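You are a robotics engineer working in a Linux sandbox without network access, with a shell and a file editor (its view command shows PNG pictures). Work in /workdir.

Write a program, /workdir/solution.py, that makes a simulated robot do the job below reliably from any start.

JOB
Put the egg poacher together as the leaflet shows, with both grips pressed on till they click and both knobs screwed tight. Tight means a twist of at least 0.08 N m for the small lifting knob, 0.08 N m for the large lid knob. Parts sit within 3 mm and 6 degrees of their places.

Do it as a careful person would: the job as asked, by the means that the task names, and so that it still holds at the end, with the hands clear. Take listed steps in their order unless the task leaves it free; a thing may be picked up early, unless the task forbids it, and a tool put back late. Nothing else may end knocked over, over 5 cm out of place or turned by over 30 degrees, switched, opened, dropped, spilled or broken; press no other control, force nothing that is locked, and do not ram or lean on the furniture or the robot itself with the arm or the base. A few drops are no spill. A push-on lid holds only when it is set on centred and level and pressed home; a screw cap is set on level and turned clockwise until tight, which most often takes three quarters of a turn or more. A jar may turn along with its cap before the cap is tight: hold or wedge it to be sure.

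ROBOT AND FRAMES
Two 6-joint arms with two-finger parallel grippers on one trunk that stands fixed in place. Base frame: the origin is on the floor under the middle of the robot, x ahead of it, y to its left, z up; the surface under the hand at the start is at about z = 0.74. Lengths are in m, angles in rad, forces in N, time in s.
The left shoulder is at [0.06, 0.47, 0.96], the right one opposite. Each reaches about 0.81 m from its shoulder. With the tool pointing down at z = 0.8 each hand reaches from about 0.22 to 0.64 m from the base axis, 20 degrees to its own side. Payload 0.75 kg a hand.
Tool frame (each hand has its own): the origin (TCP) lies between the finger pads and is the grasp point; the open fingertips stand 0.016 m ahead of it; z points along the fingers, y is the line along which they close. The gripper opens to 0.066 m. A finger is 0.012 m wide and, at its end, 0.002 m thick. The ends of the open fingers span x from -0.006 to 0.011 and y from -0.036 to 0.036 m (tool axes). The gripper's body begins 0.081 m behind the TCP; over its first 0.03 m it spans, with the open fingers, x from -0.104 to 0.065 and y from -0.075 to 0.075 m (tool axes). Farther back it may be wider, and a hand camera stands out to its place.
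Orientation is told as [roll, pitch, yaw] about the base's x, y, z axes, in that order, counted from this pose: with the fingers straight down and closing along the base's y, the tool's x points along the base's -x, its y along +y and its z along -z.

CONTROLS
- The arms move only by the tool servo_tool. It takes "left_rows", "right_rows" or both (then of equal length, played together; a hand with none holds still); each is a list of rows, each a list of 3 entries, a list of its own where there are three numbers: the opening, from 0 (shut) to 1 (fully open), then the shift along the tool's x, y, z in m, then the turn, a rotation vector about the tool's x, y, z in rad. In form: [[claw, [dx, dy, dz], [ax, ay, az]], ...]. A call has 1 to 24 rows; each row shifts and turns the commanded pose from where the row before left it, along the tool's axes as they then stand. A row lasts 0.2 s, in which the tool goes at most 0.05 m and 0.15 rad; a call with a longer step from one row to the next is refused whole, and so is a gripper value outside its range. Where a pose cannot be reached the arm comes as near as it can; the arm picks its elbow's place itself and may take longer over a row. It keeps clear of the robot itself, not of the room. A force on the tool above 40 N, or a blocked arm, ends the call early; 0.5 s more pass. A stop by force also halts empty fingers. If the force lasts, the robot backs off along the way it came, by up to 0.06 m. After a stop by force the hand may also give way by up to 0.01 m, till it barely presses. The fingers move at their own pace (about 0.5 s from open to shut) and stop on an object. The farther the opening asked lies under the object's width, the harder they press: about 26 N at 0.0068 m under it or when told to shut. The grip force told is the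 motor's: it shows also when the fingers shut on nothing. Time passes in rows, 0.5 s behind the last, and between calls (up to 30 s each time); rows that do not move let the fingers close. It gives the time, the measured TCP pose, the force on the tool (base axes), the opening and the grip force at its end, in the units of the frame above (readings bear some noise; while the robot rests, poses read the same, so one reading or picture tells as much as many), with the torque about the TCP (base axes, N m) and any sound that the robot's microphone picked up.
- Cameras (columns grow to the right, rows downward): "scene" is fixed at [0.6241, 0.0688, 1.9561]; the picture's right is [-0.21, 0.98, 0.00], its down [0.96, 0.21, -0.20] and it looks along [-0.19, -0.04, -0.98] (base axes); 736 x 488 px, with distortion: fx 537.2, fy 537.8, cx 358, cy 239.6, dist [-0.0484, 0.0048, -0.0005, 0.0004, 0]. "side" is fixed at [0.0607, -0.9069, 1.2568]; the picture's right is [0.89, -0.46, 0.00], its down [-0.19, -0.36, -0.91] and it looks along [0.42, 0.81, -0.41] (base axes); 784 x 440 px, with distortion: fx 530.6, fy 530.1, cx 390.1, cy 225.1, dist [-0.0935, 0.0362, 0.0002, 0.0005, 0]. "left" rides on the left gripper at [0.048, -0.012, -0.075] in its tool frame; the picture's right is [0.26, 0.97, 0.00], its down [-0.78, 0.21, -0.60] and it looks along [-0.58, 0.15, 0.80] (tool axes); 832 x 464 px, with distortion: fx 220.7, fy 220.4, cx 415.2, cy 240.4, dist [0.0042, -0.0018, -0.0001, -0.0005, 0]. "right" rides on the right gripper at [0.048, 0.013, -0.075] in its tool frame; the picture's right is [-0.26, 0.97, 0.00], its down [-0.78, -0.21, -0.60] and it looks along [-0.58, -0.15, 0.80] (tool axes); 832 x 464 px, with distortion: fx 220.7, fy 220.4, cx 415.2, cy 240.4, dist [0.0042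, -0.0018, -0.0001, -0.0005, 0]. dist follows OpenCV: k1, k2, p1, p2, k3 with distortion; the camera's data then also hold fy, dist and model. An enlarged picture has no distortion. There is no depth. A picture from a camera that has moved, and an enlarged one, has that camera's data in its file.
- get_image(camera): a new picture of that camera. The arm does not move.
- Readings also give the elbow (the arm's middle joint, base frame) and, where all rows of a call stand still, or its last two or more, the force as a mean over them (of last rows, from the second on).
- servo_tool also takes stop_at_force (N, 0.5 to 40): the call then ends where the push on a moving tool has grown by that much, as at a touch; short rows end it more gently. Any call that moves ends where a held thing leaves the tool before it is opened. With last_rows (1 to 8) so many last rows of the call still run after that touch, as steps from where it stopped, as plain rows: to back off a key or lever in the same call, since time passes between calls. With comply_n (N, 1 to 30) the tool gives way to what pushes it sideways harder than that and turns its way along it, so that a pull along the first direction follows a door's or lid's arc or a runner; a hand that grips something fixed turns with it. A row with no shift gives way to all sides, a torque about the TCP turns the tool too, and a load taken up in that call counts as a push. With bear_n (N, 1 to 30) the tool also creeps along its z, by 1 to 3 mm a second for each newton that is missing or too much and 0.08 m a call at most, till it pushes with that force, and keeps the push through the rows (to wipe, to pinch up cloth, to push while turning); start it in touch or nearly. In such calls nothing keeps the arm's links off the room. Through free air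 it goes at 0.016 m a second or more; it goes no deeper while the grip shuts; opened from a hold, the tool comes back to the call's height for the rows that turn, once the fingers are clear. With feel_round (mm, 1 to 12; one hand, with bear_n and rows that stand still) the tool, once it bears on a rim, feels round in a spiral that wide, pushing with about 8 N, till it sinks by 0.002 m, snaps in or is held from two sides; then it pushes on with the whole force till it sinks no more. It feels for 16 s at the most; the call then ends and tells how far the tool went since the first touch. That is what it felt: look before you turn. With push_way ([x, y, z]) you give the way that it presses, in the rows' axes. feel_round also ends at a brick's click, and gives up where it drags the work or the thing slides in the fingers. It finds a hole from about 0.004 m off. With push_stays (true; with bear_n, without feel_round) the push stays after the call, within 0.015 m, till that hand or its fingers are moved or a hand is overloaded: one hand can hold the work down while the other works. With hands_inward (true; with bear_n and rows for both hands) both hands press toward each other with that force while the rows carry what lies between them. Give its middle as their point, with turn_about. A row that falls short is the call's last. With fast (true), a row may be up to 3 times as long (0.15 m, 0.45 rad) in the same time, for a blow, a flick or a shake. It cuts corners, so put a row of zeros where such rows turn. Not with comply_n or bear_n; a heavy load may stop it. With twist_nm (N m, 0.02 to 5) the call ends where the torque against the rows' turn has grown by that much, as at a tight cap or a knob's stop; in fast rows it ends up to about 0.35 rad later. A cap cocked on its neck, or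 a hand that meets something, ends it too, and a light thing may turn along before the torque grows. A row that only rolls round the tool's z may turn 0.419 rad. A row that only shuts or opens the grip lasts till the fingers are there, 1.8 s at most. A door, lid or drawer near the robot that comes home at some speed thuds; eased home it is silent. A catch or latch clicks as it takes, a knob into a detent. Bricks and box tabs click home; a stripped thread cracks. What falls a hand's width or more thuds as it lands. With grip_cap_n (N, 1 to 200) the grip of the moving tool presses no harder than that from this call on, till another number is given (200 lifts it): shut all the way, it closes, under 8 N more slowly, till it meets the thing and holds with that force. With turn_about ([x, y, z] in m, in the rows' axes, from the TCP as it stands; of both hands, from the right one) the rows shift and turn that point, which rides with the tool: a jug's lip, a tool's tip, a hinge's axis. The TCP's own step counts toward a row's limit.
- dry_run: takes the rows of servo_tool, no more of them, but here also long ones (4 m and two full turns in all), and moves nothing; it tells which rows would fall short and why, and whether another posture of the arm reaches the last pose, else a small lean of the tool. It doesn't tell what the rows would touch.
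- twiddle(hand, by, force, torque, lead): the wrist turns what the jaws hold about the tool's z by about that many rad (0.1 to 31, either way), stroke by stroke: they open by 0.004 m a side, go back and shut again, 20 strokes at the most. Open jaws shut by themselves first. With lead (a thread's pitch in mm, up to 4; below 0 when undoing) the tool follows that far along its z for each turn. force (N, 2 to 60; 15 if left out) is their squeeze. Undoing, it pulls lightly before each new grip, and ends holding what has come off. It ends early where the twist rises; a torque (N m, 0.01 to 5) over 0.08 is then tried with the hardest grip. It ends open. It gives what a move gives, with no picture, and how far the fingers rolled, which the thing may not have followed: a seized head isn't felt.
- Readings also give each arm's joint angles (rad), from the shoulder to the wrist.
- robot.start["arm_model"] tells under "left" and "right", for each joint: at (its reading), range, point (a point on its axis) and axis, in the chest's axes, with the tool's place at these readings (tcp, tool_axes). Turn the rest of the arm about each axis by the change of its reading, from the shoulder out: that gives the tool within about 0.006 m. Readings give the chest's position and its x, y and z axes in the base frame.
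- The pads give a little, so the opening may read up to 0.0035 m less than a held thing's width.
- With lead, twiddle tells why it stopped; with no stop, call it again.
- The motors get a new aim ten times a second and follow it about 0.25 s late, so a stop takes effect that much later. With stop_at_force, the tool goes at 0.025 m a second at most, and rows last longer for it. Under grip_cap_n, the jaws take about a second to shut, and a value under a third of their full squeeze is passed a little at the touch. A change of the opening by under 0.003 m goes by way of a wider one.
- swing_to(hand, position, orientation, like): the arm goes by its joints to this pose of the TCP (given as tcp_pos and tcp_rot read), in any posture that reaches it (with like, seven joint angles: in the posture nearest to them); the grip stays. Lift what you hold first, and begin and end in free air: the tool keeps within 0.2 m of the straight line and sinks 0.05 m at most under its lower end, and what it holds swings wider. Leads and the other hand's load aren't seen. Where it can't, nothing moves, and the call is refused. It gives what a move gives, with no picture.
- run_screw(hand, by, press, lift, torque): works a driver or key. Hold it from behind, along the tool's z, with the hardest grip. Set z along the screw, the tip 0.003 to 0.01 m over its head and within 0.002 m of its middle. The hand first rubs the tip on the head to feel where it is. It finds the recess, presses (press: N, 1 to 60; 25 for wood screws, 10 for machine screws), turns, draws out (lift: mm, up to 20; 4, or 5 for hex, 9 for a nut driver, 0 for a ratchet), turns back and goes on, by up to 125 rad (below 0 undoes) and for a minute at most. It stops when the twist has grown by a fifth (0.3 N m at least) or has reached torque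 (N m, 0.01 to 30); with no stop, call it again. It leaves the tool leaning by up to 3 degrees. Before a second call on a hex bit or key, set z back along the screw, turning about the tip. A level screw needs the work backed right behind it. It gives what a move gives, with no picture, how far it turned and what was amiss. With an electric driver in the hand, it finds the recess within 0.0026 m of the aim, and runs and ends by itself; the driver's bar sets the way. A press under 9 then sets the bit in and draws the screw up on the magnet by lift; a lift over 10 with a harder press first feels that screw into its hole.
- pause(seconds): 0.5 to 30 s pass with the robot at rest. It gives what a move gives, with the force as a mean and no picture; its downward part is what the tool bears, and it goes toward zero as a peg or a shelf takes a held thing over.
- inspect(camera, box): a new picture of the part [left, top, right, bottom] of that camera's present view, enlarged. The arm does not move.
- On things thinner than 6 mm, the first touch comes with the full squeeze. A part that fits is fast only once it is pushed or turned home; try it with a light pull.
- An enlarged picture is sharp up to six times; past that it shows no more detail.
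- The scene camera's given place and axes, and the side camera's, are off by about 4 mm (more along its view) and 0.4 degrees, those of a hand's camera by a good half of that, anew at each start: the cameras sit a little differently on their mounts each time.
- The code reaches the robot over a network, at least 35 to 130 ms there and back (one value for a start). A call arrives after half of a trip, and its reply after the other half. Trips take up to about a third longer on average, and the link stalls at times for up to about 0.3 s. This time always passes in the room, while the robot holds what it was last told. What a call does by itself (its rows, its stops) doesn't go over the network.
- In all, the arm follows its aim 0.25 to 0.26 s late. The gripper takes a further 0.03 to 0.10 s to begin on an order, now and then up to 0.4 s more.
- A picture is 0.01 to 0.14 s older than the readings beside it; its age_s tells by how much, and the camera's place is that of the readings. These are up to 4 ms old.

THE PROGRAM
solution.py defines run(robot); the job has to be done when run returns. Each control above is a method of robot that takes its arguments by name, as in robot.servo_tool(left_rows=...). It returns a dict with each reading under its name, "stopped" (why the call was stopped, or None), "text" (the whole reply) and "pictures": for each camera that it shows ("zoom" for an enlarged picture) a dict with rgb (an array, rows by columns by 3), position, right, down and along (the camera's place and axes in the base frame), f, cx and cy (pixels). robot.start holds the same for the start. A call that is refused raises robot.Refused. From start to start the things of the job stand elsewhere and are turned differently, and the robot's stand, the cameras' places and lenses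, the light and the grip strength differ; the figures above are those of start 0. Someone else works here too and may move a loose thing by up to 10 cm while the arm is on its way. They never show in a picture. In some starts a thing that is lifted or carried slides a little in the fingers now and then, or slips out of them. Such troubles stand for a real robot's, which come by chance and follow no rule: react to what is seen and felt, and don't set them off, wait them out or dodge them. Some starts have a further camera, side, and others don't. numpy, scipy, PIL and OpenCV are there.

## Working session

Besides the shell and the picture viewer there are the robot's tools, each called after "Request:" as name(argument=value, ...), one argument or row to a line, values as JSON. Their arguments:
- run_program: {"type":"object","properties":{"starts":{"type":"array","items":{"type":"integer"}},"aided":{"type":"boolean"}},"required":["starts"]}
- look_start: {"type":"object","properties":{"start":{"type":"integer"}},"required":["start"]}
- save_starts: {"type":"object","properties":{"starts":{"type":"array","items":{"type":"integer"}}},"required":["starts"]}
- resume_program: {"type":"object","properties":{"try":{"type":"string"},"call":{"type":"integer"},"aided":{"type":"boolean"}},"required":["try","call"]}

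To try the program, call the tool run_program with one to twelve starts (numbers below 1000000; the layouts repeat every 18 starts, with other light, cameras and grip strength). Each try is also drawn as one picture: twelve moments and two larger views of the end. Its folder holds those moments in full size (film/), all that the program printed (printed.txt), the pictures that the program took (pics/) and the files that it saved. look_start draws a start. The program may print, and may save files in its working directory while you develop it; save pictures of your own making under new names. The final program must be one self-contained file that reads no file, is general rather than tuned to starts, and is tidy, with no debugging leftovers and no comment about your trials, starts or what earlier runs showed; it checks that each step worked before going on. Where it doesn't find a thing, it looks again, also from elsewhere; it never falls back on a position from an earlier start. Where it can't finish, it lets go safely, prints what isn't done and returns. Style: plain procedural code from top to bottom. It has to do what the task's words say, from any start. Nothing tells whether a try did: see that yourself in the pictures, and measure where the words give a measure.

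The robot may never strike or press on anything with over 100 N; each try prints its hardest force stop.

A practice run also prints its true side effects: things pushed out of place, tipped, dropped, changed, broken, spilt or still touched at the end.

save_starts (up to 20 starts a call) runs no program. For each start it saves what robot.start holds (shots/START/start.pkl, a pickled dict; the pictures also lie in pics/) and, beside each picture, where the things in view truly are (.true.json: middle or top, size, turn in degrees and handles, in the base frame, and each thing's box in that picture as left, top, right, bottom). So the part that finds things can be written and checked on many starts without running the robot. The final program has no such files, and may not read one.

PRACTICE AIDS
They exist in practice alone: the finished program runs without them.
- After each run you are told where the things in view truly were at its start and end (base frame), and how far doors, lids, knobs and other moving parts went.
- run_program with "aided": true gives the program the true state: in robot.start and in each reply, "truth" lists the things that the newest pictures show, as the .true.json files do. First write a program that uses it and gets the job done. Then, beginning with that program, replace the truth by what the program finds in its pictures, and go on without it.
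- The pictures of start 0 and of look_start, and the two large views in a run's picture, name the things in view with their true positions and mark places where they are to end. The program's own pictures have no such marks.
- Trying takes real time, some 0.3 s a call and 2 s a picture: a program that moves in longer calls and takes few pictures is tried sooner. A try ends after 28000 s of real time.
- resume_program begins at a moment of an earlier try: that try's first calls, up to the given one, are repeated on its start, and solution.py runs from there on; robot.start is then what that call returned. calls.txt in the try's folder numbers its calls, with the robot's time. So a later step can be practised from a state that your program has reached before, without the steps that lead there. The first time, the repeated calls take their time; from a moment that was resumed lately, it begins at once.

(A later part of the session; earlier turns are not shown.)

```bash
cd /workdir && cat src/h_find.py src/i_hands.py
```

```text
# ---------------------------------------------------------------- finding the parts

GOOD_FIT = 0.88
YAWS = {"board": np.arange(-6, 6.1, 0.5), "pan": range(-90, 90, 2), "plate": range(-30, 30, 2), "lid": range(1),
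        "grip": range(-90, 90, 5), "cup": range(0, 360, 5), "small knob": range(1), "large knob": range(1)}

# The tilts (degrees) in which a part that has fallen over looks different from above.
FALLEN = {"grip": [90], "cup": [164, 58, -58], "small knob": [90, 180], "large knob": [90, 180]}

# Where the left hand stands for each new look (the right one opposite), and the cameras that look.
LOOKOUTS = [((0.1, 0.2, 1.08), ["scene"]), ((0.28, 0.42, 1.08), ["scene", *HANDS]), ((0.42, 0.2, 1.02), HANDS)]


def placings(shot, kind, poses, span, step, taken=()):
    """Slides a part's outline over the picture around each pose; returns where each fits best, the best first."""
    form, camera, found = SHAPES[kind], pose_of(shot["camera"]), []
    shifts = grid(*2 * [np.arange(-span, span + step / 2, step)])
    distance = np.median([length(pose[:3, 3] - camera[:3, 3]) for pose in poses])
    reach = max(0.6 * step * shot["focal"][0] / distance, 1)
    maps = near_edge_maps(shot, reach)
    for pose in poses:
        view = inverse(camera) @ pose
        eye, middle = inverse(view)[:3, 3], carry(view, form["middle"])
        lines = shape_lines(form, eye, min(form["radius"] / 7, 0.017))
        shown = ~shape_hides(form, eye, lines[0] + 0.4 * MM * lines[2])
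        points, ways, outs, outline = (part[shown] for part in lines)
        pixels, along, out = (project(shot, carry(view, points + MM * way)) for way in (0, ways, outs))
        normals = unit((along - pixels)[:, ::-1] * [1, -1])
        normals *= np.sign(np.sum(normals * (out - pixels), 1))[:, None]
        moves = project(shot, middle + shifts @ camera[:3, :3]) - project(shot, middle)
        scores = np.sum(line_scores(shot, maps, pixels + moves[:, None], normals, form["tint"], outline, reach) - 0.2, 1)
        for place in taken:
            scores[length((pose[:3, 3] + shifts - along_sight(shot, place, pose[2, 3]))[:, :2]) < 0.7 * form["radius"]] = 0
        found.append((scores.max(), shifted(pose, shifts[scores.argmax()])))
    return [pose for _, pose in sorted(found, key=lambda pair: -pair[0])]


def along_sight(shot, place, height):
    """The point at this height that lies in line with the place, seen from the camera."""
    ray = place - place_of(shot["camera"])
    return place + ray * (height - place[2]) / ray[2]


def turned_about_middle(kind, pose, vector):
    middle = frame(SHAPES[kind]["middle"])
    return nudged(pose @ middle, np.r_[0, 0, 0, vector]) @ inverse(middle)


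def spun(kind, pose, skip):
    """The pose turned about the part's middle in all ways that make it look different."""
    axis, yaws = (pose[:3, 2], YAWS[kind]) if tilt(pose) < TIPPED else (UP, range(0, 360, 5))
    return [turned_about_middle(kind, pose, yaw * DEG * axis) for yaw in yaws[::skip]]


def on_table(pose):
    """Whether a part can lie here: on the table, and not among the drawings of the leaflet."""
    x, y, _ = pose[:3, 3] - place_of("board")
    return abs(y) < ROOM_WIDTH and (x < LEAFLET_FOOT or abs(y) > LEAFLET_WIDTH / 2)


def candidates(overview, name, taken):
    """Poses where a part may be, the likeliest first."""
    kind, size, found = KIND[name], SHAPES[KIND[name]]["radius"], []
    skip = {"board": 1, "pan": 45, "plate": 8, "grip": 4}.get(kind, 99)
    tiles = grid(np.arange(0.27, 0.8, 0.12), np.arange(-0.6, 0.61, 0.12), TABLE_Z if kind == "board" else BOARD_Z)
    poses = [pose for tile in tiles if abs(tile[1]) < 0.66 - size for pose in spun(kind, frame(tile), skip)]
    for pose in placings(overview, kind, poses, 0.06, 5 * MM, taken):
        apart = all(length(pose[:3, 3] - other[:3, 3]) > 0.03 for other in found)
        if len(found) < 5 and apart and (name == "board" or on_table(pose)):
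            found.append(pose)
    if name in belief["lost"]:
        x, y, _ = belief["lost"][name][:3, 3]
        poses = [pose for z in (0.01, 0.035, 0.06) for lean in grid(*2 * [(-0.22, 0, 0.22)])
                 for pose in spun(kind, frame([x, y, BOARD_Z + z], turn(lean)), skip // 2)]
        found.insert(0, placings(overview, kind, poses, 0.09, 4 * MM, [] if name in LARGE else taken)[0])
    return found


def footing(shot, name, pose):
    """The pose moved along the line of sight until the part is borne all round, and how uneven the ground is."""
    heights, points = relief(standing(name), -1), SURFACES[KIND[name]] @ pose[:3, :3].T
    x, y, _ = (points - pose[:3, :3] @ SHAPES[KIND[name]]["middle"]).T
    for height in np.arange(TABLE_Z + 0.15, TABLE_Z - MM / 2, -MM) - points[:, 2].min():
        place = along_sight(shot, pose[:3, 3], height)
        borne = points[:, 2] + height < heights[cells(points + place)] + MM / 2
        sides = np.sort(np.arctan2(y[borne], x[borne]))
        if borne.any() and np.diff(sides, append=sides[0] + 2 * np.pi).max() < 210 * DEG:
            break
    foot = place + points[points[:, 2] < points[:, 2].min() + 5 * MM + 0.2 * SHAPES[KIND[name]]["radius"]]
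    floors = np.append(heights[cells(foot + 4 * MM * unit(foot - foot.mean(0)))], foot[:, 2].min())
    middle = heights[cells(foot.mean(0) + 7 * MM * unit((foot - foot.mean(0)) * [1, 1, 0]))]
    steady = floors.max() - MM < min(foot[:, 2].min(), middle.min())
    return frame(place, pose[:3, :3]), 0 if steady else min(np.ptp(floors), 0.045)


def lean_spread(name, step):
    return DEG + min(0.5 * step / SHAPES[KIND[name]]["radius"], 14 * DEG)


def believe_seen(camera, name, pose, lean, depth):
    """Believes in a part where a camera shows it, but for its lean and its distance from that camera."""
    seen, slack = inverse(pose_of(camera)) @ pose, max(1.5 * MM, SHAPES[KIND[name]]["radius"] / 100)
    believe(name, seen, np.zeros(6), camera)
    belief["cov"][SLOT[name], SLOT[name]][:3, :3] += np.outer(*2 * [depth * unit(seen[:3, 3])])
    hand_over(name, None, [slack, slack, slack, 0, 0, 0])
    turns = lever(-pose[:3, :3] @ SHAPES[KIND[name]]["middle"])[:, 3:] * [lean, lean, 3 * DEG]
    belief["cov"][SLOT[name], SLOT[name]] += turns @ turns.T


def match(shot, name, guess):
    """Tries the ways in which a part may lie near the guess; returns the best fit and its pose."""
    kind, before, best = KIND[name], snapshot(), (0, guess)
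    for tip in [0] + FALLEN.get(kind, []):
        pose = turned_about_middle(kind, level(guess), -tip * DEG * level(guess)[:3, 1]) if tip else guess
        for skip, span, stride in ((3, 15 * MM, 2.5 * MM), (1, 1.2 * MM, 0.6 * MM)):
            rested, step = footing(shot, name, pose)
            pose = placings(shot, kind, spun(kind, pose if name in LARGE else rested, skip), span, stride)[0]
            believe_seen(shot["camera"], name, pose, lean_spread(name, step), 0.012)
            fit, pose = try_fit(shot, name)
            recall(before)
        if fit > best[0] + 0.04 * (kind != "grip"):
            best = fit, pose
        if fit > GOOD_FIT + 0.1 * (kind == "grip"):
            break
    return best


def other_ways(shot, name):
    """Poses that look much like a part's own, but with the cup's tab, knob's foot or grip's slot pointing elsewhere."""
    kind, pose, found = KIND[name], pose_of(name), []
    if name not in CUPS:
        return [turned_about_middle(kind, pose, np.pi * pose[:3, 0] if name in KNOBS else np.pi / 2 * pose[:3, 1])]
    for other in placings(shot, kind, spun(kind, pose, 1), 0, 1.5 * MM):
        if len(found) < 5 and all(length(gap(other, kept)[3:]) > 22 * DEG for kept in found):
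            found.append(other)
    return [other for other in found if length(gap(pose, other)[3:]) > 6 * DEG]


def tab_fit(name, view):
    """The share of the lines of a cup's tab that lie on edges; the less of it shows, the nearer to a half."""
    found = view[name]["on edge"][view[name]["points"][:, 2] > 30 * MM] if name in view else []
    return (np.sum(found) + 3) / (len(found) + 6)


def try_turned(shot, name):
    """Takes one of a part's other ways if that fits the picture better."""
    pose, before = pose_of(name), snapshot()
    measure, margin = (tab_fit, 0.2) if name in CUPS else (fit_of, 0.08)
    doubt(name, NUDGED * (name in GRIPS))
    best, kept = try_fit(shot, name, measure)[0] + margin, before
    for other in other_ways(shot, name) if best < 0.98 else []:
        belief["value"][name] = before["value"][name] @ inverse(pose) @ other
        fit = try_fit(shot, name, measure)[0]
        dbg("  other", name, "%.2f %.2f" % (best, fit), np.round(gap(pose, other)[3:] / DEG), round(tilt(pose) / DEG))
        if fit > best:
            best, kept = fit, snapshot()
    recall(kept)


def find(camera, overview, name, best=0.6):
    """Looks closely at the likely places of a part, and believes in the one that fits best, if one fits."""
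    size, found, found_in = SHAPES[KIND[name]]["radius"], None, None
    taken = [place_of(other) for other in known() if other != name
             and (KIND[other] == KIND[name] or {name, other} <= {*LARGE} or {name, other} <= {*FASTENED})
             and other not in riders(name)]
    for guess in candidates(overview, name, taken):
        shot = overview if name == "board" else close_up(camera, name, guess)
        fit, pose = match(shot, name, guess)
        dbg("  cand", name, "%.2f" % fit, np.round(pose[:3, 3] / MM), round(tilt(pose) / DEG))
        if fit > best and (name in LARGE or all(length(pose[:3, 3] - place) > size / 2 for place in taken)):
            best, found, found_in = fit, pose, shot
        if best > (GOOD_FIT if name in belief["lost"] else 0.78):
            break
    if found is not None:
        if name in known(LARGE):
            period = {"pan": np.pi, "plate": np.pi / 3, "lid": DEG}[name]
            found = found @ frame(axes=turn_z(period * round((heading(pose_of(name)) - heading(found)) / period)))
        rested, step = footing(overview, name, found)
        flat, flat_step = footing(overview, name, level(found))
        believe_seen(overview["camera"], name, rested, lean_spread(name, step), 0.1)
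        if flat_step < MM and tilt(found) < 4 * DEG:
            filter_update(locate(name)[1][2:5], gap(rested, flat)[2:5], [0.3 * MM, 0.1 * DEG, 0.1 * DEG])
        else:
            filter_update(locate(name)[1][2:3], np.zeros(1), [MM + step / 3])
        if name in CUPS:
            try_turned(found_in, name)
    dbg("find", name, "%.2f" % best, None if found is None else (np.round(place_of(name) / MM), round(heading(pose_of(name)) / DEG), round(tilt(found) / DEG), round(step / MM)))


def survey(*needed):
    """Finds, with the arms out of the way, the parts that are missing or not where they were last seen."""
    for place, cameras in LOOKOUTS:
        for hand in HANDS:
            park(hand, place)
        for camera in cameras:
            overview, loose = look(camera), [name for name in known(THINGS[1:]) if not belief["holder"][name]]
            for name in THINGS:
                if name not in known() and (name == "board" or "board" in known()):
                    find(camera, overview, name)
            for name in loose if camera == "scene" else []:
                doubt(name, LOOSE)
                shot = close_up(camera, name, pose_of(name))
                if name in CUPS:
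                    try_turned(shot, name)
                fit = try_fit(shot, name)[0]
                if fit < 0.72:
                    find(camera, overview, name, max(fit + 0.1, 0.7))
        if len(known(needed)) == len(needed):
            return
    raise Mishap("cannot see the " + ", ".join(name for name in needed if name not in known()))


def slot_faces(shot, name):
    """For each long face of a grip that a picture shows well: its outward normal, and how clearly a slot is in it.

    The face looks different just inside and just outside each end of a slot.
    """
    pose, middle, faces = pose_of(name), SHAPES["grip"]["middle"], []
    view = inverse(pose_of(shot["camera"])) @ pose
    for out in np.array([(13, 0, 0), (-13, 0, 0), (0, 0, 11), (0, 0, -11)]) * MM:
        across = np.linspace(-6, 6, 25)[:, None] * MM * np.cross(unit(out), [0, 1, 0])
        pixels = project(shot, carry(view, middle + out + across + grid([0], (-0.025, -0.017, 0.017, 0.025))[:, None]))
        if unit(out) @ unit((inverse(view)[:3, 3] - middle - out) * [1, 0, 1]) > 0.3 and inside(shot, pixels).all():
            light = np.log(sample(cv2.blur(shot["image"][..., 0], (3, 3)), pixels) + 8)
            darker = light[[0, 3]] - light[[1, 2]]
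            faces.append((pose[:3, :3] @ unit(out), np.min(darker.max(1) - np.median(darker, 1))))
    return faces


# ---------------------------------------------------------------- taking parts and putting them down

# How each kind of part is lowered onto its seat, and any part onto the board: the heights (mm) at which it is lined
# up, the one at which it strikes if it is off, the one that it has to reach, and the pushes (N) that take it there.
DESCENTS = {"grip": ((19, 15.5), 13, 0, (5, 9, 13, 17)), "cup": ((30, 15, 7), 7, 1, (2,)),
            "plate": ((27, 20), 15, 0, (3,)), "lid": ((22, 16, 11), 7, 0, (3,)), "board": ((18, 10), 10, 0, (0,)),
            "small knob": ((16, 12), 9.5, 5.5, (4,)), "large knob": ((16, 12), 9.5, 5.5, (4,))}

# Where a part is tried, one spot after the other, around the place where its seat is believed to be.
PECKS = [0.45 * MM * np.sqrt(max(count - 1, 0)) * turn_z(2.4 * count)[:, 0] for count in range(18)]


def nearby(point):
    return [name for name in known(THINGS[1:]) if length((place_of(name) - point)[:2]) < 0.28]


def glance(hand, *names, closely=False):
    """Fits all that is near to pictures from the hand, and from above if a large part is named; returns the views."""
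    views, near = [], nearby(place_of(hand))
    for name in [name for name in names if name in LARGE][:1]:
        views.append(observe(close_up("scene", name, pose_of(name)), near))
    views.append(observe(look(hand), near + [hand]))
    if closely:
        views.append(observe(look_closely(hand, carry(pose_of(hand), FINGERTIP) - 0.012 * UP, 0.045), near + [hand]))
    return views


def expect(views, *names):
    for name in known(names):
        if fit_of(name, *views, unseen=1) < 0.42:
            raise Mishap(f"the {name} is not where it should be")


def notice_moves(views):
    """Calls for a new survey, once for each loose part, if the views ought to show it and do not."""
    for name in known(THINGS):
        shown = any(name in view and view[name]["share"] > 0.3 for view in views)
        if shown and not belief["holder"][name] and name not in belief["missed"] and fit_of(name, *views, unseen=1) < 0.3:
            belief["missed"].add(name)
            raise Mishap(f"the {name} is not where it was")


def examine(hand, name, may_turn=True):
    """Looks well at a part that is to be taken."""
    doubt(name, LOOSE)
    views = glance(hand, name)
    notice_moves(views)
    if name not in LARGE and fit_of(name, *views) > 0.3:
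        shot = close_up(hand, name, pose_of(name))
        doubt(name, LOOSE)
        if may_turn:
            try_turned(shot, name)
        views = [observe(shot, [name])]
    if fit_of(name, *views) < (0.75 if name in CUPS and name not in belief["lost"] else POOR_FIT):
        forget(name)
        raise Mishap(f"the {name} is not where it was")


def held_by(hand):
    return [name for name in known() if belief["holder"][name] == hand]


def holds(hand, name):
    return -3.6 * MM < grip_width(hand) - width_of(name) < 2 * MM and grip_width(hand) > 1.5 * MM


def take(hand, name, hold):
    """Picks the part up in this hold and lifts it a little."""
    planned = pose_of(name)
    park(OTHER[hand])
    travel(hand, backed(planned @ hold, 0.06), opening=opening_at(name, planned @ hold))
    for height in (0.024, 0.02):
        examine(hand, name, may_turn=name not in GRIPS)
        change = gap(planned, pose_of(name))
        if length(change[:3]) > 0.015 or length(change[3:]) > 15 * DEG:
            raise Mishap(f"the {name} lies otherwise than planned")
        settle(hand, backed(pose_of(name) @ hold, height), 5 * MM)
    settle(hand, pose_of(name) @ hold, 1.3 * MM)
    drive[hand]["load width"] = width_of(name)
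    hand_over(name, hand, HANDLED)
    play(hand, [], opening=0)
    belief["felt"][name] = 0 if holds(hand, name) else grip_width(hand)
    for shift in way_out(name) if holds(hand, name) else []:
        dbg("  lift", np.round(shift / MM))
        go(hand, shifted(pose_of(hand), shift), 0.01)
    if not holds(hand, name):
        raise Mishap(f"the fingers missed the {name}")
    check_load(hand, name)


def check_load(hand, name, base=None, closely=False):
    """Sees how the part sits in the fingers now, and where its base is."""
    doubt(name, SLIDING)
    expect(glance(hand, name, base, closely=closely), name, base)


def opening_at(name, pose):
    """An opening that frees the part and keeps the fingers off its neighbours."""
    around = obstacles(name)
    roomy = [spare for spare in (16 * MM, 11 * MM) if clearance(pose, width_of(name) + spare, around)[0] > 1.9 * MM]
    return width_of(name) + max(roomy, default=7 * MM)


def withdraw(hand):
    go(hand, within_reach(hand, backed(pose_of(hand), 0.045)), 0.012)


def jostled(base):
    """Allows for the base, and what it stands on, having been pushed a little."""
    while base:
        doubt(base, LOOSE)
        base = belief["holder"][base]


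def convey(hand, name, goal):
    """Carries a part to the goal, no higher than it takes to clear what stands on the way."""
    heights, corners = relief(standing(name), 6), hand_solids(width_of(name))["corners"]
    points = np.concatenate([sheet_points(solid[face], 0.02) for solid in corners for face in BLOCK_FACES]
                            + [carry(belief["value"][name], skin(KIND[name])[::5])])
    path = [pose_of(hand)] + [eased(hand, pose) for pose in straight_path(hand, pose_of(hand), goal, 0.02)]
    levels = [pose[2, 3] + max(0, 0.018 + np.max(heights[cells(swept)] - swept[:, 2]))
              for pose in path for swept in [carry(pose, points)]]
    levels = np.minimum(np.maximum.accumulate(levels), np.maximum.accumulate(levels[::-1])[::-1])
    stops = [within_reach(hand, shifted(pose, (levels[max(index - 1, 0):index + 2].max() - pose[2, 3]) * UP))
             for index, pose in enumerate(path)]
    follow(hand, [joints_for(hand, pose) for a, b in zip([path[0], *stops], [*stops, goal])
                  for pose in straight_path(hand, a, b, 0.025)])


def lower(hand, name, base, seat):
    """Brings a held part onto a seat on its base, or with no base to a pose in the world.

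    Where it strikes instead of going in, it is lifted, looked at and tried again a little to the side.
    Tells whether it got there.
    """
    heights, mouth, depth, pushes = DESCENTS[KIND[name] if base else "board"]

    def place(height, shift=0):
        return shifted((level(pose_of(base)) if base else frame()) @ seat, height * MM * UP + shift)

    def tool(height, shift=0):
        return place(height, shift) @ inverse(belief["value"][name])

    def height_now():
        return (place_of(name)[2] - place(0)[2, 3]) / MM

    convey(hand, name, tool(heights[0] + 15))
    check_load(hand, name, base)
    drive["heard"], jams = "", 0
    for shift in PECKS:
        go(hand, tool(heights[0]), 0.008)
        check_load(hand, name, base, closely=name in FASTENED)
        for height in heights[1:]:
            settle(hand, tool(height, shift), 1.2 * MM if base else 3 * MM, place(height, shift)[:3, 3])
        rep("lined", hand, name, place(0))
        for height in (mouth - 3, mouth - 4.5, mouth - 6.5):
            if height_now() > mouth - 1.8 and push_felt(hand) < 7:
                go(hand, tool(height, shift), 0.002, place(height, shift)[:3, 3], push=0)
                rep("enter", hand, name, place(0))
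        jostled(base)
        if height_now() > mouth - 1.8 and base:
            continue
        for push in pushes:
            if "snap" not in drive["heard"] and push_felt(hand) < 18:
                go(hand, tool(depth, shift), 0.003, place(depth, shift)[:3, 3], push=push)
                rep("push%d" % push, hand, name, place(0))
        if "snap" in drive["heard"] or not base:
            return True
        check_load(hand, name, base, closely=name in FASTENED)
        rep("seated", hand, name, place(0))
        if name not in GRIPS and height_now() < depth + 2.2:
            return True
        jams += 1
        if jams == 5:
            break
    go(hand, tool(heights[0]), 0.008)
    return False


def deliver(hand, name, hold, base, seat):
    """Takes a part to a seat and lets go. If it does not go in, it is put aside to be gripped afresh."""
    if name not in held_by(hand):
        take(hand, name, hold)
    dbg("inhand", gap(inverse(hold), belief["value"][name]) / UN, grip_width(hand))
    if not lower(hand, name, base, seat):
        put_on_board(name)
        raise Mishap(f"the {name} does not go in")
    jostled(base)
    opening = opening_at(name, pose_of(hand))
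    hand_over(name, base, HANDLED)
    if "snap" in drive["heard"] and name in GRIPS:
        believe(name, seat, np.repeat([0.15 * MM, 0.2 * DEG], 3), base)
    if not base:
        forget(name)
    play(hand, [], opening=opening)
    withdraw(hand)


def push_free(name):
    """Pushes a small part that no hand can grip out into the open."""
    cost, hand, pose, shift = plan_push(name)
    dbg("PUSH", name, hand, "cost %.1f" % cost, place_of(name) / MM, shift / MM)
    if cost > USABLE or name in LARGE or belief["holder"][name]:
        raise Mishap(f"no hand can move the {name}")
    hold = inverse(frame(place_of(name))) @ pose
    park(OTHER[hand])
    travel(hand, backed(pose, 0.07), opening=0.03)
    examine(hand, name, may_turn=False)
    pose = frame(place_of(name)) @ hold
    go(hand, backed(pose, 0.04), opening=0)
    settle(hand, pose, 2 * MM)
    go(hand, shifted(pose, shift), 0.005)
    forget(name)
    go(hand, shifted(pose, 0.85 * shift), 0.005)
    withdraw(hand)
    play(hand, [], opening=0.03)


def put_on_board(name, seats=()):
    cost, hand, hold, goal = plan_rest(name, seats)
    dbg("REST", name, hand, "cost %.1f" % cost, goal[:3, 3] / MM, round(tilt(pose_of(name)) / DEG), round(tilt(goal) / DEG))
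    if cost > USABLE:
        push_free(name)
    else:
        deliver(hand, name, hold, None, goal)
    survey(name)


def recover():
    """Frees the hands that hold nothing and finds all parts anew."""
    for hand in HANDS:
        for name in held_by(hand):
            if not holds(hand, name):
                forget(name)
        if not held_by(hand) and drive[hand]["opening"] == 0:
            play(hand, [], opening=grip_width(hand) + 0.01)
        if not held_by(hand) and place_of(hand)[2] < TRAVEL_Z:
            withdraw(hand)
    survey()
```

```bash
cd /workdir && cat src/j_job.py; cat devtail.py
```

```text
# ---------------------------------------------------------------- the job

# For each kind of part: what it sits on, how far out and how high (mm), in which directions and turned by how much.
SEATS = {"grip": ("pan", 150, 50.7, (0, 180), (0, 180)),
         "plate": ("pan", 0, 47.1, range(0, 360, 15), (0,)),
         "small knob": ("plate", 0, 15.2, range(0, 360, 15), (0,)),
         "cup": ("plate", 76, -24.4, range(30, 360, 60), (0,)),
         "lid": ("pan", 0, 56.5, range(0, 360, 15), (0,)),
         "large knob": ("lid", 0, 60.8, range(0, 360, 15), (0,))}

# The cups are set this far inward in their holes, so that the lid clears their tabs.
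CUP_INSET = 0.9 * MM
THREAD_LENGTH = 6 * MM
TIGHT_TWIST = 0.16
ATTEMPTS = 10


def free_seats(name):
    """The part's base, and the poses in its frame where the part may sit."""
    base, out, height, ways, spins = SEATS[KIND[name]]
    seats = [frame(axes=turn_z(way * DEG)) @ frame([out * MM, 0, height * MM], turn_z(spin * DEG))
             for way in ways for spin in spins]
    taken = [belief["value"][other] for other in known()
             if other != name and KIND[other] == KIND[name] and mounted(other)]
    return base, [seat for seat in seats if all(length(seat[:3, 3] - pose[:3, 3]) > 0.02 for pose in taken)]


def seat_poses(name):
    base, seats = free_seats(name)
    return [level(pose_of(base)) @ seat for seat in seats]


def mounted(name):
    return belief["holder"][name] == SEATS[KIND[name]][0]


def seat_miss(name):
    """How far a part is beside and above its nearest seat, and how far it is tilted and turned from it."""
    miss = min((gap(seat, pose_of(name)) for seat in seat_poses(name)),
               key=lambda miss: length(miss[:3]) + 0.01 * length(miss[3:]))
    return np.array([length(miss[:2]), miss[2], length(miss[3:5]), abs(miss[5])])


def fetch_pan():
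    """Slides the pan nearer by its rim if it stands too far from one of the arms."""
    cost, hand, hold, shift = plan_slide()
    if cost > 2 * EASY:
        return
    dbg("SLIDE", hand, "cost %.1f" % cost, shift / MM, hold[:3, 3] / MM)
    park(OTHER[hand])
    travel(hand, backed(pose_of("pan") @ hold, 0.04), opening=0.025)
    expect(glance(hand, "pan"), "pan")
    settle(hand, pose_of("pan") @ hold, 2 * MM)
    before = pose_of(hand)
    go(hand, shifted(before, shift), 0.005, opening=0)
    belief["value"]["pan"] = shifted(pose_of("pan"), (place_of(hand) - before[:3, 3]) * [1, 1, 0])
    doubt("pan", 3 * LOOSE)
    play(hand, [], opening=0.025)
    withdraw(hand)
    expect(glance(hand, "pan"), "pan")


def set_on(name, limits, biases=0):
    """Takes a part to a seat, by way of the board if need be, and checks it against the limits of its seat_miss."""
    fetch_pan()
    cost, hand, hold, index = plan_move(name, seat_poses(name), biases)
    if cost > 2 * EASY:
        put_on_board(name, seat_poses(name))
        stand_upright(name)
        cost, hand, hold, index = plan_move(name, seat_poses(name), biases)
    if cost > USABLE:
        raise Mishap(f"no hand can bring the {name} to its place")
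    dbg("PLAN", name, hand, "cost %.1f pitch %.0f" % (cost, np.arctan2(-hold[2, 0], -hold[2, 2]) / DEG))
    base, seats = free_seats(name)
    deliver(hand, name, hold, base, seats[index] @ frame([-CUP_INSET * (name in CUPS), 0, 0]))
    fit = fit_of(name, *glance(hand, base), unseen=1)
    dbg("MISS", name, seat_miss(name) / UN[1:5], drive["heard"])
    if name not in GRIPS and (fit < 0.42 or np.any(np.abs(seat_miss(name)) > np.multiply(limits, [MM, MM, DEG, DEG]))):
        hand_over(name, None, HANDLED)
        if fit < 0.6:
            forget(name)
        raise Mishap(f"the {name} does not sit in its place")


def get_bearings():
    """Finds the parts, and learns from a few views how each arm is bent."""
    survey("board", *LARGE)
    for hand in HANDS:
        for place, yaw in (((0.32, 0.22, 1.06), 0), ((0.4, 0.3, 0.93), 0.6), ((0.42, 0.2, 0.92), -2.0)):
            travel(hand, tool_pose(np.array(place) * [1, SIDE[hand], 1], yaw * SIDE[hand]), opening=FULL_OPENING)
            glance(hand)
        park(hand)


def find_slot(name):
    """Settles in which face a grip has its slot, from a look at both sides and the width that the fingers felt."""
    faces = []
    for side in (-1, 1):
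        cost, hand, pose = plan_view(name, UP + 0.7 * side * np.cross(pose_of(name)[:3, 1], UP))
        dbg("VIEW", name, hand, "cost %.1f" % cost, pose[:3, 3])
        if cost < EASY:
            park(OTHER[hand])
            travel(hand, pose, opening=FULL_OPENING)
            examine(hand, name)
            faces += slot_faces(close_up(hand, name, pose_of(name)), name)
    dbg("FACES", [(f.round(1).tolist(), round(float(c), 2)) for f, c in faces])
    pose, felt = pose_of(name), belief["felt"].get(name, 0) / MM

    def likelihood(roll):
        slot = -(pose[:3, :3] @ turn([0, roll, 0]))[:, 2]
        seen = sum(2.5 * clear - 0.4 for out, clear in faces if out @ slot > 0.7)
        fits_width = abs(felt - (25 if abs(slot[2]) > 0.7 else 21)) < 2
        return seen + fits_width - 0.1 * slot[2] + 0.25 * np.cos(2 * roll)

    pose = turned_about_middle("grip", pose, max(np.radians([0, 90, 180, 270]), key=likelihood) * pose[:3, 1])
    if abs(pose[:3, 2] @ pose_of(name)[:3, 2]) < 0.5:
        doubt(name, NUDGED)
    belief["value"][name] = pose @ frame(axes=turn_z(np.pi * (pose[2, 0] < -0.7)))


def stand_upright(name):
    """Finds a part if it is missing, and rights it if it has fallen over."""
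    if name not in known():
        survey(name)
    for _ in range(6):
        if name in GRIPS and belief["holder"][name] is None:
            find_slot(name)
        if not posture(name):
            return
        put_on_board(name)
    raise Mishap(f"the {name} does not stay upright")


def fit_grip(name):
    if not mounted(name):
        stand_upright(name)
        set_on(name, (3, 3, 6, 6))


def fit_cover(name):
    """Lays the plate or the lid into the pan."""
    if not mounted(name):
        stand_upright(name)
        set_on(name, (4, 2.5, 2.2, 180))


def sweep(name, plan, start, end, centre, shift=0):
    """The track on which the hand of a plan swings round a knob from one yaw to another, shifting as it goes."""
    hand, pitch, _, _ = plan
    return [joints_for(hand, frame(centre + share * shift) @ hold_pose(name, start + share * (end - start), pitch))
            for share in np.linspace(0, 1, int(abs(end - start) / 0.135) + 3)[1:]]


def stroke(name, plan, shift, push, **options):
    """Grips a mounted knob, turns it clockwise and brings the open hand back; tells whether the twist stopped it."""
    hand, pitch, first, last = plan
    centre = place_of(name)
    settle(hand, frame(centre) @ hold_pose(name, first, pitch), 2.5 * MM)
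    before = pose_of(hand)
    reply = follow(hand, sweep(name, plan, first, last, centre, shift), push, opening=0, **options)
    turned, gripped = -gap(before, pose_of(hand))[5], holds(hand, name)
    centre[:2] = (pose_of(hand) @ inverse(hold_pose(name, 0, pitch)))[:2, 3]
    follow(hand, sweep(name, plan, first - turned, first, centre), opening=width_of(name) + 14 * MM)
    dbg("stroke %.0f of %.0f" % (turned / DEG, (first - last) / DEG), reply[hand + "_force"], reply[hand + "_ft_torque"], reply[hand + "_grip_width"])
    return gripped and bool(reply["stopped"])


def reach_knob(name):
    """Brings the open hand that turns this knob best around it, and returns the plan for its strokes."""
    plan = hand, pitch, first, _ = plan_strokes(name)
    dbg("STROKES", hand, np.array(plan[1:]) / DEG)
    park(OTHER[hand])
    travel(hand, frame(place_of(name) + 0.03 * UP) @ hold_pose(name, first, pitch), place_of(name)[2] + 0.08,
           opening=width_of(name) + 14 * MM)
    expect(glance(hand, "pan"), "pan")
    settle(hand, frame(place_of(name) + 0.018 * UP) @ hold_pose(name, first, pitch), 4 * MM)
    return plan


def rescue_knob(name):
    """Takes the plate out again if the knob has fallen through it, and the knob out of the pan."""
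    def under_plate():
        middle = carry(pose_of(name), SHAPES[name]["middle"])
        return in_pan(name) and not belief["holder"][name] and relief(standing(name), 1)[cells(middle)] < place_of("plate")[2]

    if mounted("plate") and (name not in known() or under_plate()):
        if name in known():
            forget(name)
        put_on_board("plate", seat_poses("plate"))
    stand_upright(name)
    if in_pan(name) and not belief["holder"][name] and not mounted("plate"):
        put_on_board(name, seat_poses("plate"))
        stand_upright(name)
    fit_cover("plate")


def fit_knob(name):
    base, _, height, _, _ = SEATS[name]
    if not mounted(name):
        if base == "plate":
            rescue_knob(name)
        stand_upright(name)
        set_on(name, (3, 8.5, 8, 180))
        believe(name, frame((height * MM + np.clip(seat_miss(name)[1], 0, THREAD_LENGTH)) * UP),
                [0.1 * MM, 0.1 * MM, MM, 0.1 * DEG, 0.1 * DEG, 0], base)
    plan = hand, _, first, last = reach_knob(name)
    anchor, stops = place_of("pan"), 0
    for _ in range(40):
        home = seat_miss(name)[1] < 0.8 * MM
        shift = np.clip((anchor - place_of(name)) * [1, 1, 0], -2.5 * MM, 2.5 * MM)
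        stops += stroke(name, plan, shift, 2 + 2 * home, **{"twist_nm": TIGHT_TWIST} if home else {})
        jostled(base)
        doubt(name, [0, 0, 0.4 * MM, 0, 0, 0])
        doubt(base, [0, 0, 0, 0, 0, 15 * DEG * home])
        views = glance(hand, base)
        expect(views, "pan")
        if fit_of(name, *views, unseen=1) < 0.3:
            forget(name)
            raise Mishap(f"the {name} came off its stud")
        dbg("gap %.2f" % (seat_miss(name)[1] / MM), "base", seat_miss(base) / UN[1:5], "pan", (place_of("pan") - anchor) / MM)
        if stops == 2:
            return withdraw(hand)
    raise Mishap(f"the {name} does not get tight")


def swing_cover(knob, plan, angle):
    """Lifts the plate or the lid a little by its knob, turns it clockwise and sets it down in the pan's middle."""
    name, (hand, pitch, first, last), deeper = SEATS[knob][0], plan, 2 * MM * UP
    start, seat = (first + last + angle) / 2, frame(SEATS[name][2] * MM * UP, turn_z(heading(belief["value"][name]) - angle))

    def tool(height):
        return shifted(level(pose_of("pan")) @ seat, height * MM * UP) @ inverse(belief["value"][name])

    yaw = heading(pose_of(hand) @ inverse(hold_pose(knob, 0, pitch)))
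    follow(hand, sweep(knob, plan, start + wrapped(yaw - start), start, place_of(knob)))
    settle(hand, frame(place_of(knob) - deeper) @ hold_pose(knob, start, pitch), 1.5 * MM)
    hand_over(name, hand, HANDLED)
    try:
        lifted = shifted(pose_of(hand), 7 * MM * UP)
        go(hand, shifted(lifted, 3 * MM * UP), 0.003, opening=0)
        settle(hand, lifted, 2 * MM)
        inward = (place_of("pan") - place_of(name)) * [1, 1, 0]
        follow(hand, sweep(knob, plan, start, start - angle, place_of(knob) - deeper, inward))
        jostled("pan")
        doubt_turn(name, angle / 5)
        check_load(hand, name, "pan")
        rep("swung0", hand, name, level(pose_of("pan")) @ seat)
        settle(hand, tool(4), 1.1 * MM, place_of(name))
        rep("swung", hand, name, level(pose_of("pan")) @ seat)
        go(hand, tool(0), 0.001, place_of(name), push=3)
    finally:
        hand_over(name, "pan", HANDLED)
    play(hand, [], opening=width_of(knob) + 14 * MM)
    expect(glance(hand, name), name)


def turn_cover(knob, angle):
    """Turns the plate or the lid clockwise by its knob, and leaves it in the middle of the pan."""
    name = SEATS[knob][0]
    plan = hand, _, first, last = reach_knob(knob)
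    for count in range(8):
        if angle < 2.5 * DEG and seat_miss(name)[0] < (1.3 + count / 5) * MM:
            break
        before = heading(belief["value"][name])
        swing_cover(knob, plan, np.clip(angle, 0, first - last + 6 * DEG))
        angle += wrapped(heading(belief["value"][name]) - before) * (name == "plate")
        dbg(name, "left %.1f" % (angle / DEG), seat_miss(name) / UN[1:5])
    withdraw(hand)
    glance(hand, name)


def plate_skew():
    """How far the plate has to turn clockwise for its holes to stand to the grips as in the leaflet."""
    return (heading(belief["value"]["plate"]) + 3.5 * DEG) % (60 * DEG) - 3.5 * DEG


def askew_cups(strict):
    limits = [2.6 * MM, 2 * MM, 3 * DEG, 3.5 * DEG] if strict else [2.9 * MM, 2.7 * MM, 5 * DEG, 5.3 * DEG]
    return [name for name in CUPS if not mounted(name) or np.any(seat_miss(name) > limits)]


def out_of_reach(name):
    """Whether the plate has to turn for a hand to take this cup off it, or for that hand to reach a free hole."""
    cost, hand, _, _ = plan_rest(name)
    holds = [choice for choice in hold_choices(name) if hand in (choice[0], None)]
    return mounted(name) and cost > 2 * EASY or hold_costs(name, holds, seat_poses(name), 4 * MM).min() > EASY


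def fit_cups():
    """Fills the holes that the hands reach, and turns the plate on for the others, until all sits true."""
    for count in range(24):
        skew, loose = plate_skew(), [name for hand in HANDS for name in held_by(hand)] or askew_cups(count < 14)
        if (skew > 2.5 * DEG or seat_miss("plate")[0] > 2.2 * MM) and not any(map(held_by, HANDS)):
            turn_cover("small knob", skew)
            continue
        if not loose:
            return
        for name in loose:
            stand_upright(name)
            if in_pan(name) and not belief["holder"][name]:
                hand_over(name, "plate", LOOSE)
        loose = [name for name in loose if mounted(name) and seat_miss(name)[1] > 4 * MM] or loose
        # The far holes come first, since the near ones stay within reach when the plate turns.
        biases = {name: [-10 * seat[0, 3] for seat in seat_poses(name)] for name in loose}
        plans = {name: plan_move(name, seat_poses(name), biases[name]) for name in loose}
        name = min(loose, key=lambda name: plans[name][0] + 1.5 * (plans[name][1] == "right"))
        dbg("CUPS", "; ".join("%s %.1f %s" % (n, p[0], p[1]) for n, p in plans.items()), "|", "; ".join("%s" % np.round(seat_miss(n) / UN[1:5], 1) for n in CUPS if mounted(n)))
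        stuck = count == 0 and name in belief["lost"]
        if plans[name][0] > 2 * EASY and belief["holder"][name] not in HANDS and (stuck or out_of_reach(name)):
            turn_cover("small knob", skew + 60 * DEG)
        else:
            set_on(name, (4, 3, 5, 20), biases[name])
    raise Mishap("the cups do not sit true")


def fit_lid():
    """Puts the lid on. If that went wrong before, the lid is put aside and the cups are looked at and set right."""
    stand_upright("lid")
    if not mounted("lid") and ("lid" in belief["lost"] or in_pan("lid") or askew_cups(False)):
        if belief["holder"]["lid"] or in_pan("lid"):
            put_on_board("lid", seat_poses("lid"))
        for name in known(CUPS):
            shot = close_up("scene", name, pose_of(name))
            doubt(name, LOOSE)
            try_turned(shot, name)
            if fit_of(name, observe(shot, nearby(place_of(name))), unseen=1) < POOR_FIT:
                forget(name)
        fit_cups()
    fit_cover("lid")


def check_all():
    """Centres the lid if need be, and looks from above whether all parts sit in their places."""
    if seat_miss("lid")[0] > 2.5 * MM:
        turn_cover("large knob", 0)
    for hand in HANDS:
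        park(hand)
    expect([observe(close_up("scene", "pan", pose_of("pan")), THINGS[1:])], "pan", "lid")
    for name in THINGS[2:]:
        if np.any(np.abs(seat_miss(name)[:3]) > [3 * MM, 3 * MM, 6 * DEG]):
            raise Mishap(f"the {name} is out of its place")


STEPS = [("finding the parts", get_bearings),
         ("pressing on the first grip", fit_grip, "grip 1"),
         ("pressing on the second grip", fit_grip, "grip 2"),
         ("laying in the cup plate", fit_cover, "plate"),
         ("screwing on the lifting knob", fit_knob, "small knob"),
         ("setting in the cups", fit_cups),
         ("putting on the lid", fit_lid),
         ("screwing on the lid knob", fit_knob, "large knob"),
         ("the last check", check_all)]


def persist(step, *names):
    """Does a step; after a mishap it looks at everything anew and tries again, as long as it is getting on."""
    failures = collections.Counter()
    while True:
        try:
            if failures:
                recover()
            return step(*names)
        except Mishap as mishap:
            dbg("MISHAP", mishap)
            failures[len(riders("pan"))] += 4 if "blocked" in str(mishap) else 1
            if max(failures.values()) >= ATTEMPTS:
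                raise
            print(f"Trying again: {mishap}.")


def clear_hands():
    for hand in HANDS:
        try:
            for name in held_by(hand):
                put_on_board(name)
            if drive[hand]["opening"] == 0:
                play(hand, [], opening=grip_width(hand) + 0.01)
            park(hand)
        except Mishap as mishap:
            print(f"The {hand} hand is not clear: {mishap}.")


def run(robot):
    start_belief(robot.start)
    start_drive(robot)
    for index, (_, step, *names) in enumerate(STEPS):
        try:
            persist(step, *names)
        except (Mishap, robot.Refused) as trouble:
            print(f"Stopped: {trouble}. Not done: {', '.join(entry[0] for entry in STEPS[index:])}.")
            break
    else:
        print("The poacher is put together.")
    clear_hands()


# ---- development wrapper
import pickle, time, traceback, os, copy
np.set_printoptions(precision=2, suppress=True, linewidth=200)
UN = np.repeat([MM, DEG], 3)
DEV = {"n": 0, "truth": []}
TK={'poaching pan':'pan','cup plate':'plate','poaching cup':'cup','poacher lid':'lid','pan grip':'grip','small lifting knob':'small knob','large lid knob':'large knob','long beech board':'board'}
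def dbg(*a):
    with open("dbg.txt", "a") as f: print("[%d %.0fs]" % (DEV["n"], belief["reading"]["time_s"] if belief else 0), *a, file=f)
def _pack(r):
    r = dict(r)
    if r.get("pictures"): r["pictures"] = {k: dict(p, rgb=cv2.imencode(".png", p["rgb"])[1]) for k, p in r["pictures"].items()}
    return r
class Proxy:
    def __init__(s, robot):
        s.robot, s.start, s.Refused = robot, robot.start, robot.Refused
        s.f = open("rec.pkl", "wb"); pickle.dump(("start", {}, _pack(robot.start)), s.f)
    def __getattr__(s, name):
        def call(**kw):
            DEV["n"] += 1
            r = getattr(s.robot, name)(**kw)
            pickle.dump((name, kw, _pack(r)), s.f); s.f.flush()
            extra = [x for x in r["text"].split("\n") if not x.startswith(("left_", "right_", "chest", "time", "taken", "left joints allow", "right joints allow", "stops so far", "stopped")) and "of its own" not in x]
            if extra or r["stopped"]: dbg("  >>", name, r["stopped"], extra)
            if r.get("pictures") and "truth" in r: DEV["truth"] = r["truth"]
            return r
        return call
def truth_init(truth):
    for t in truth:
        n = [n for n in THINGS if KIND[n] == TK[t['name']] and n not in belief["value"]][0]
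        R = turn_z((t['yaw']+90*('board' in t['name']))*DEG) @ turn([0, np.pi/2*(t['tilt'] == 90), 0]); loose = 0 < t['tilt'] < 80
        T = frame(np.array(t['centre']) - R @ UP*t['size'][2]/2, R)
        if t['tilt'] == 0: T[2, 3] = t['foot_top_z'][0]
        believe(n, T, [1*MM+loose*4*MM]*2+[(3 if loose else 0.3)*MM]+[(5 if loose else 0.1)*DEG]*2+[1*DEG])
def rep(tag,h,n,goal): dbg(tag,'d',np.round(gap(goal,pose_of(n))/UN,1),'F',belief['reading'][h+'_force'],belief['reading'][h+'_ft_torque'],'w',grip_width(h))
def zoomat(cam,p,size):
    robot=drive['robot']
    if cam not in DEV: DEV[cam]=robot.get_image(camera=cam)['pictures'][cam]
    pic=DEV[cam]; sh=make_shot('scene',pic); q=carry(inverse(camera_pose(pic)),p); c=project(sh,q); r=size/q[2]*sh['focal'][0]*np.array([1.5,1])
    robot.inspect(camera=cam,box=[int(x) for x in np.r_[np.maximum(c-r,0),np.minimum(c+r,sh['size'])]])
def calibrate(robot):
    start_belief(robot.start); start_drive(robot); truth_init(robot.start['truth'])
    for h in HANDS: observe(make_shot(h,robot.start['pictures'][h]),THINGS[1:]+[h])
    for h in HANDS: park(h)
    for h in HANDS:
        for p,y in(([0.4,0.3,0.92],0.6),([0.42,0.2,0.9],-2.0)):
            travel(h,tool_pose(np.array(p)*[1,SIDE[h],1],y*SIDE[h]),0.9); glance(h)
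        park(h)
def checkpoint(name):
    state = dict(belief={k: v for k, v in belief.items() if k != "reading"}, drive={k: v for k, v in drive.items() if k != "robot"})
    pickle.dump(state, open("ck_%s.pkl" % name, "wb")); dbg("CHECKPOINT", name, "call", DEV["n"])
def restore(robot, path, n=0):
    DEV["n"] = n
    state = pickle.load(open(path, "rb")); belief["missed"] = set(); belief["felt"] = {}; belief.update(state["belief"], reading=robot.start); drive.update(state["drive"], robot=robot); take_reading(robot.start)
def save_overlay(shot, lines, label):
    im = np.uint8(255*(shot['image'][:, :, ::-1]/255).clip(0, 1)**0.75).copy()
    for n, l in lines.items():
        for p, w in zip(l['pixels'], l['on edge']):
            cv2.circle(im, tuple(np.int32(p*16)), 10, (0, 255, 0) if w > 0.25 else (255, 0, 255), -1, cv2.LINE_AA, 4)
    os.makedirs("ov", exist_ok=True); cv2.imwrite("ov/%03d.jpg" % DEV["n"], im, [1, 92])
_observe = observe
def observe(shot, names):
    before = {n: pose_of(n) for n in names}; L = _observe(shot, names)
    dbg("  obs", shot["camera"][:5].strip() + "Z" * (not shot["dist"].any()), "; ".join("%s %.2f/%d" % (n, l["on edge"].mean(), 10*l["share"]) + (" d%s" % np.round(gap(before[n], pose_of(n))/UN, 1) if np.abs(gap(before[n], pose_of(n))/UN).max() > 0.8 else "") for n, l in L.items()))
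    save_overlay(shot, L, "")
    return L
_persist = persist
def persist(step, *names):
    dbg("STEP", step.__name__, *names); checkpoint("%s%s" % (step.__name__, "".join(names).replace(" ", "")))
    if step.__name__ in globals().get("STOP_AT", ()): raise Mishap("dev stop")
    return _persist(step, *names)
def resume_at(robot, run, ck, n):
    import glob
    restore(robot, glob.glob('/workdir/runs/%s/ck_%s.pkl' % (run, ck))[0], n)
    k = [i for i, e in enumerate(STEPS) if e[1].__name__ + "".join(e[2:]).replace(" ", "") == ck][0]
    try:
        for e in STEPS[k:]: persist(*e[1:])
    except Mishap as m: print(m)
    clear_hands()
_run = run
def run(robot):
    t = time.time(); c = time.process_time()
    try: _run(Proxy(robot))
    except Exception: dbg(traceback.format_exc()); print(traceback.format_exc()[-600:])
    try: dbg("FINAL", "; ".join("%s %s" % (n, np.round(seat_miss(n) / UN[1:5], 1)) for n in THINGS[2:] if mounted(n)), "skew %.1f" % (plate_skew() / DEG))
    except Exception: pass
    dbg("END real %.0f cpu %.0f" % (time.time()-t, time.process_time()-c))
def resume_any(robot, run, ck, n):
    """restores an earlier checkpoint, brings aims up to call n, and starts with a recovery"""
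    import glob, re
    d = glob.glob('/workdir/runs/%s' % run)[0]
    restore(robot, d + '/ck_%s.pkl' % ck, n)
    f = open(d + '/rec.pkl', 'rb'); first = int(re.search(r'CHECKPOINT %s call (\d+)' % ck, open(d + '/dbg.txt').read())[1])
    for i in range(n + 1):
        name, kw, r = pickle.load(f)
        for h in HANDS if i == 0 else ():
            tool, camera = read_pose(r, h), camera_pose(r["pictures"][h]); mount = frame(CAMERA_MOUNT * [1, SIDE[h], 1], tool[:3, :3].T @ camera[:3, :3])
            drive[h].update(mount=mount, bias=gap(tool @ mount, camera)[:3])
        for h in HANDS:
            for claw, s, t in kw.get(h + '_rows', []) if i > first else []:
                a = drive[h]['aim']; drive[h].update(aim=nudged(a, np.r_[a[:3, :3] @ s, a[:3, :3] @ t]), opening=claw * FULL_OPENING)
    recover()
    k = [i for i, e in enumerate(STEPS) if e[1].__name__ + "".join(e[2:]).replace(" ", "") == ck][0]
    try:
        for e in STEPS[k:k + 1]: persist(*e[1:])
    except Mishap as m: print(m)
    clear_hands()
```

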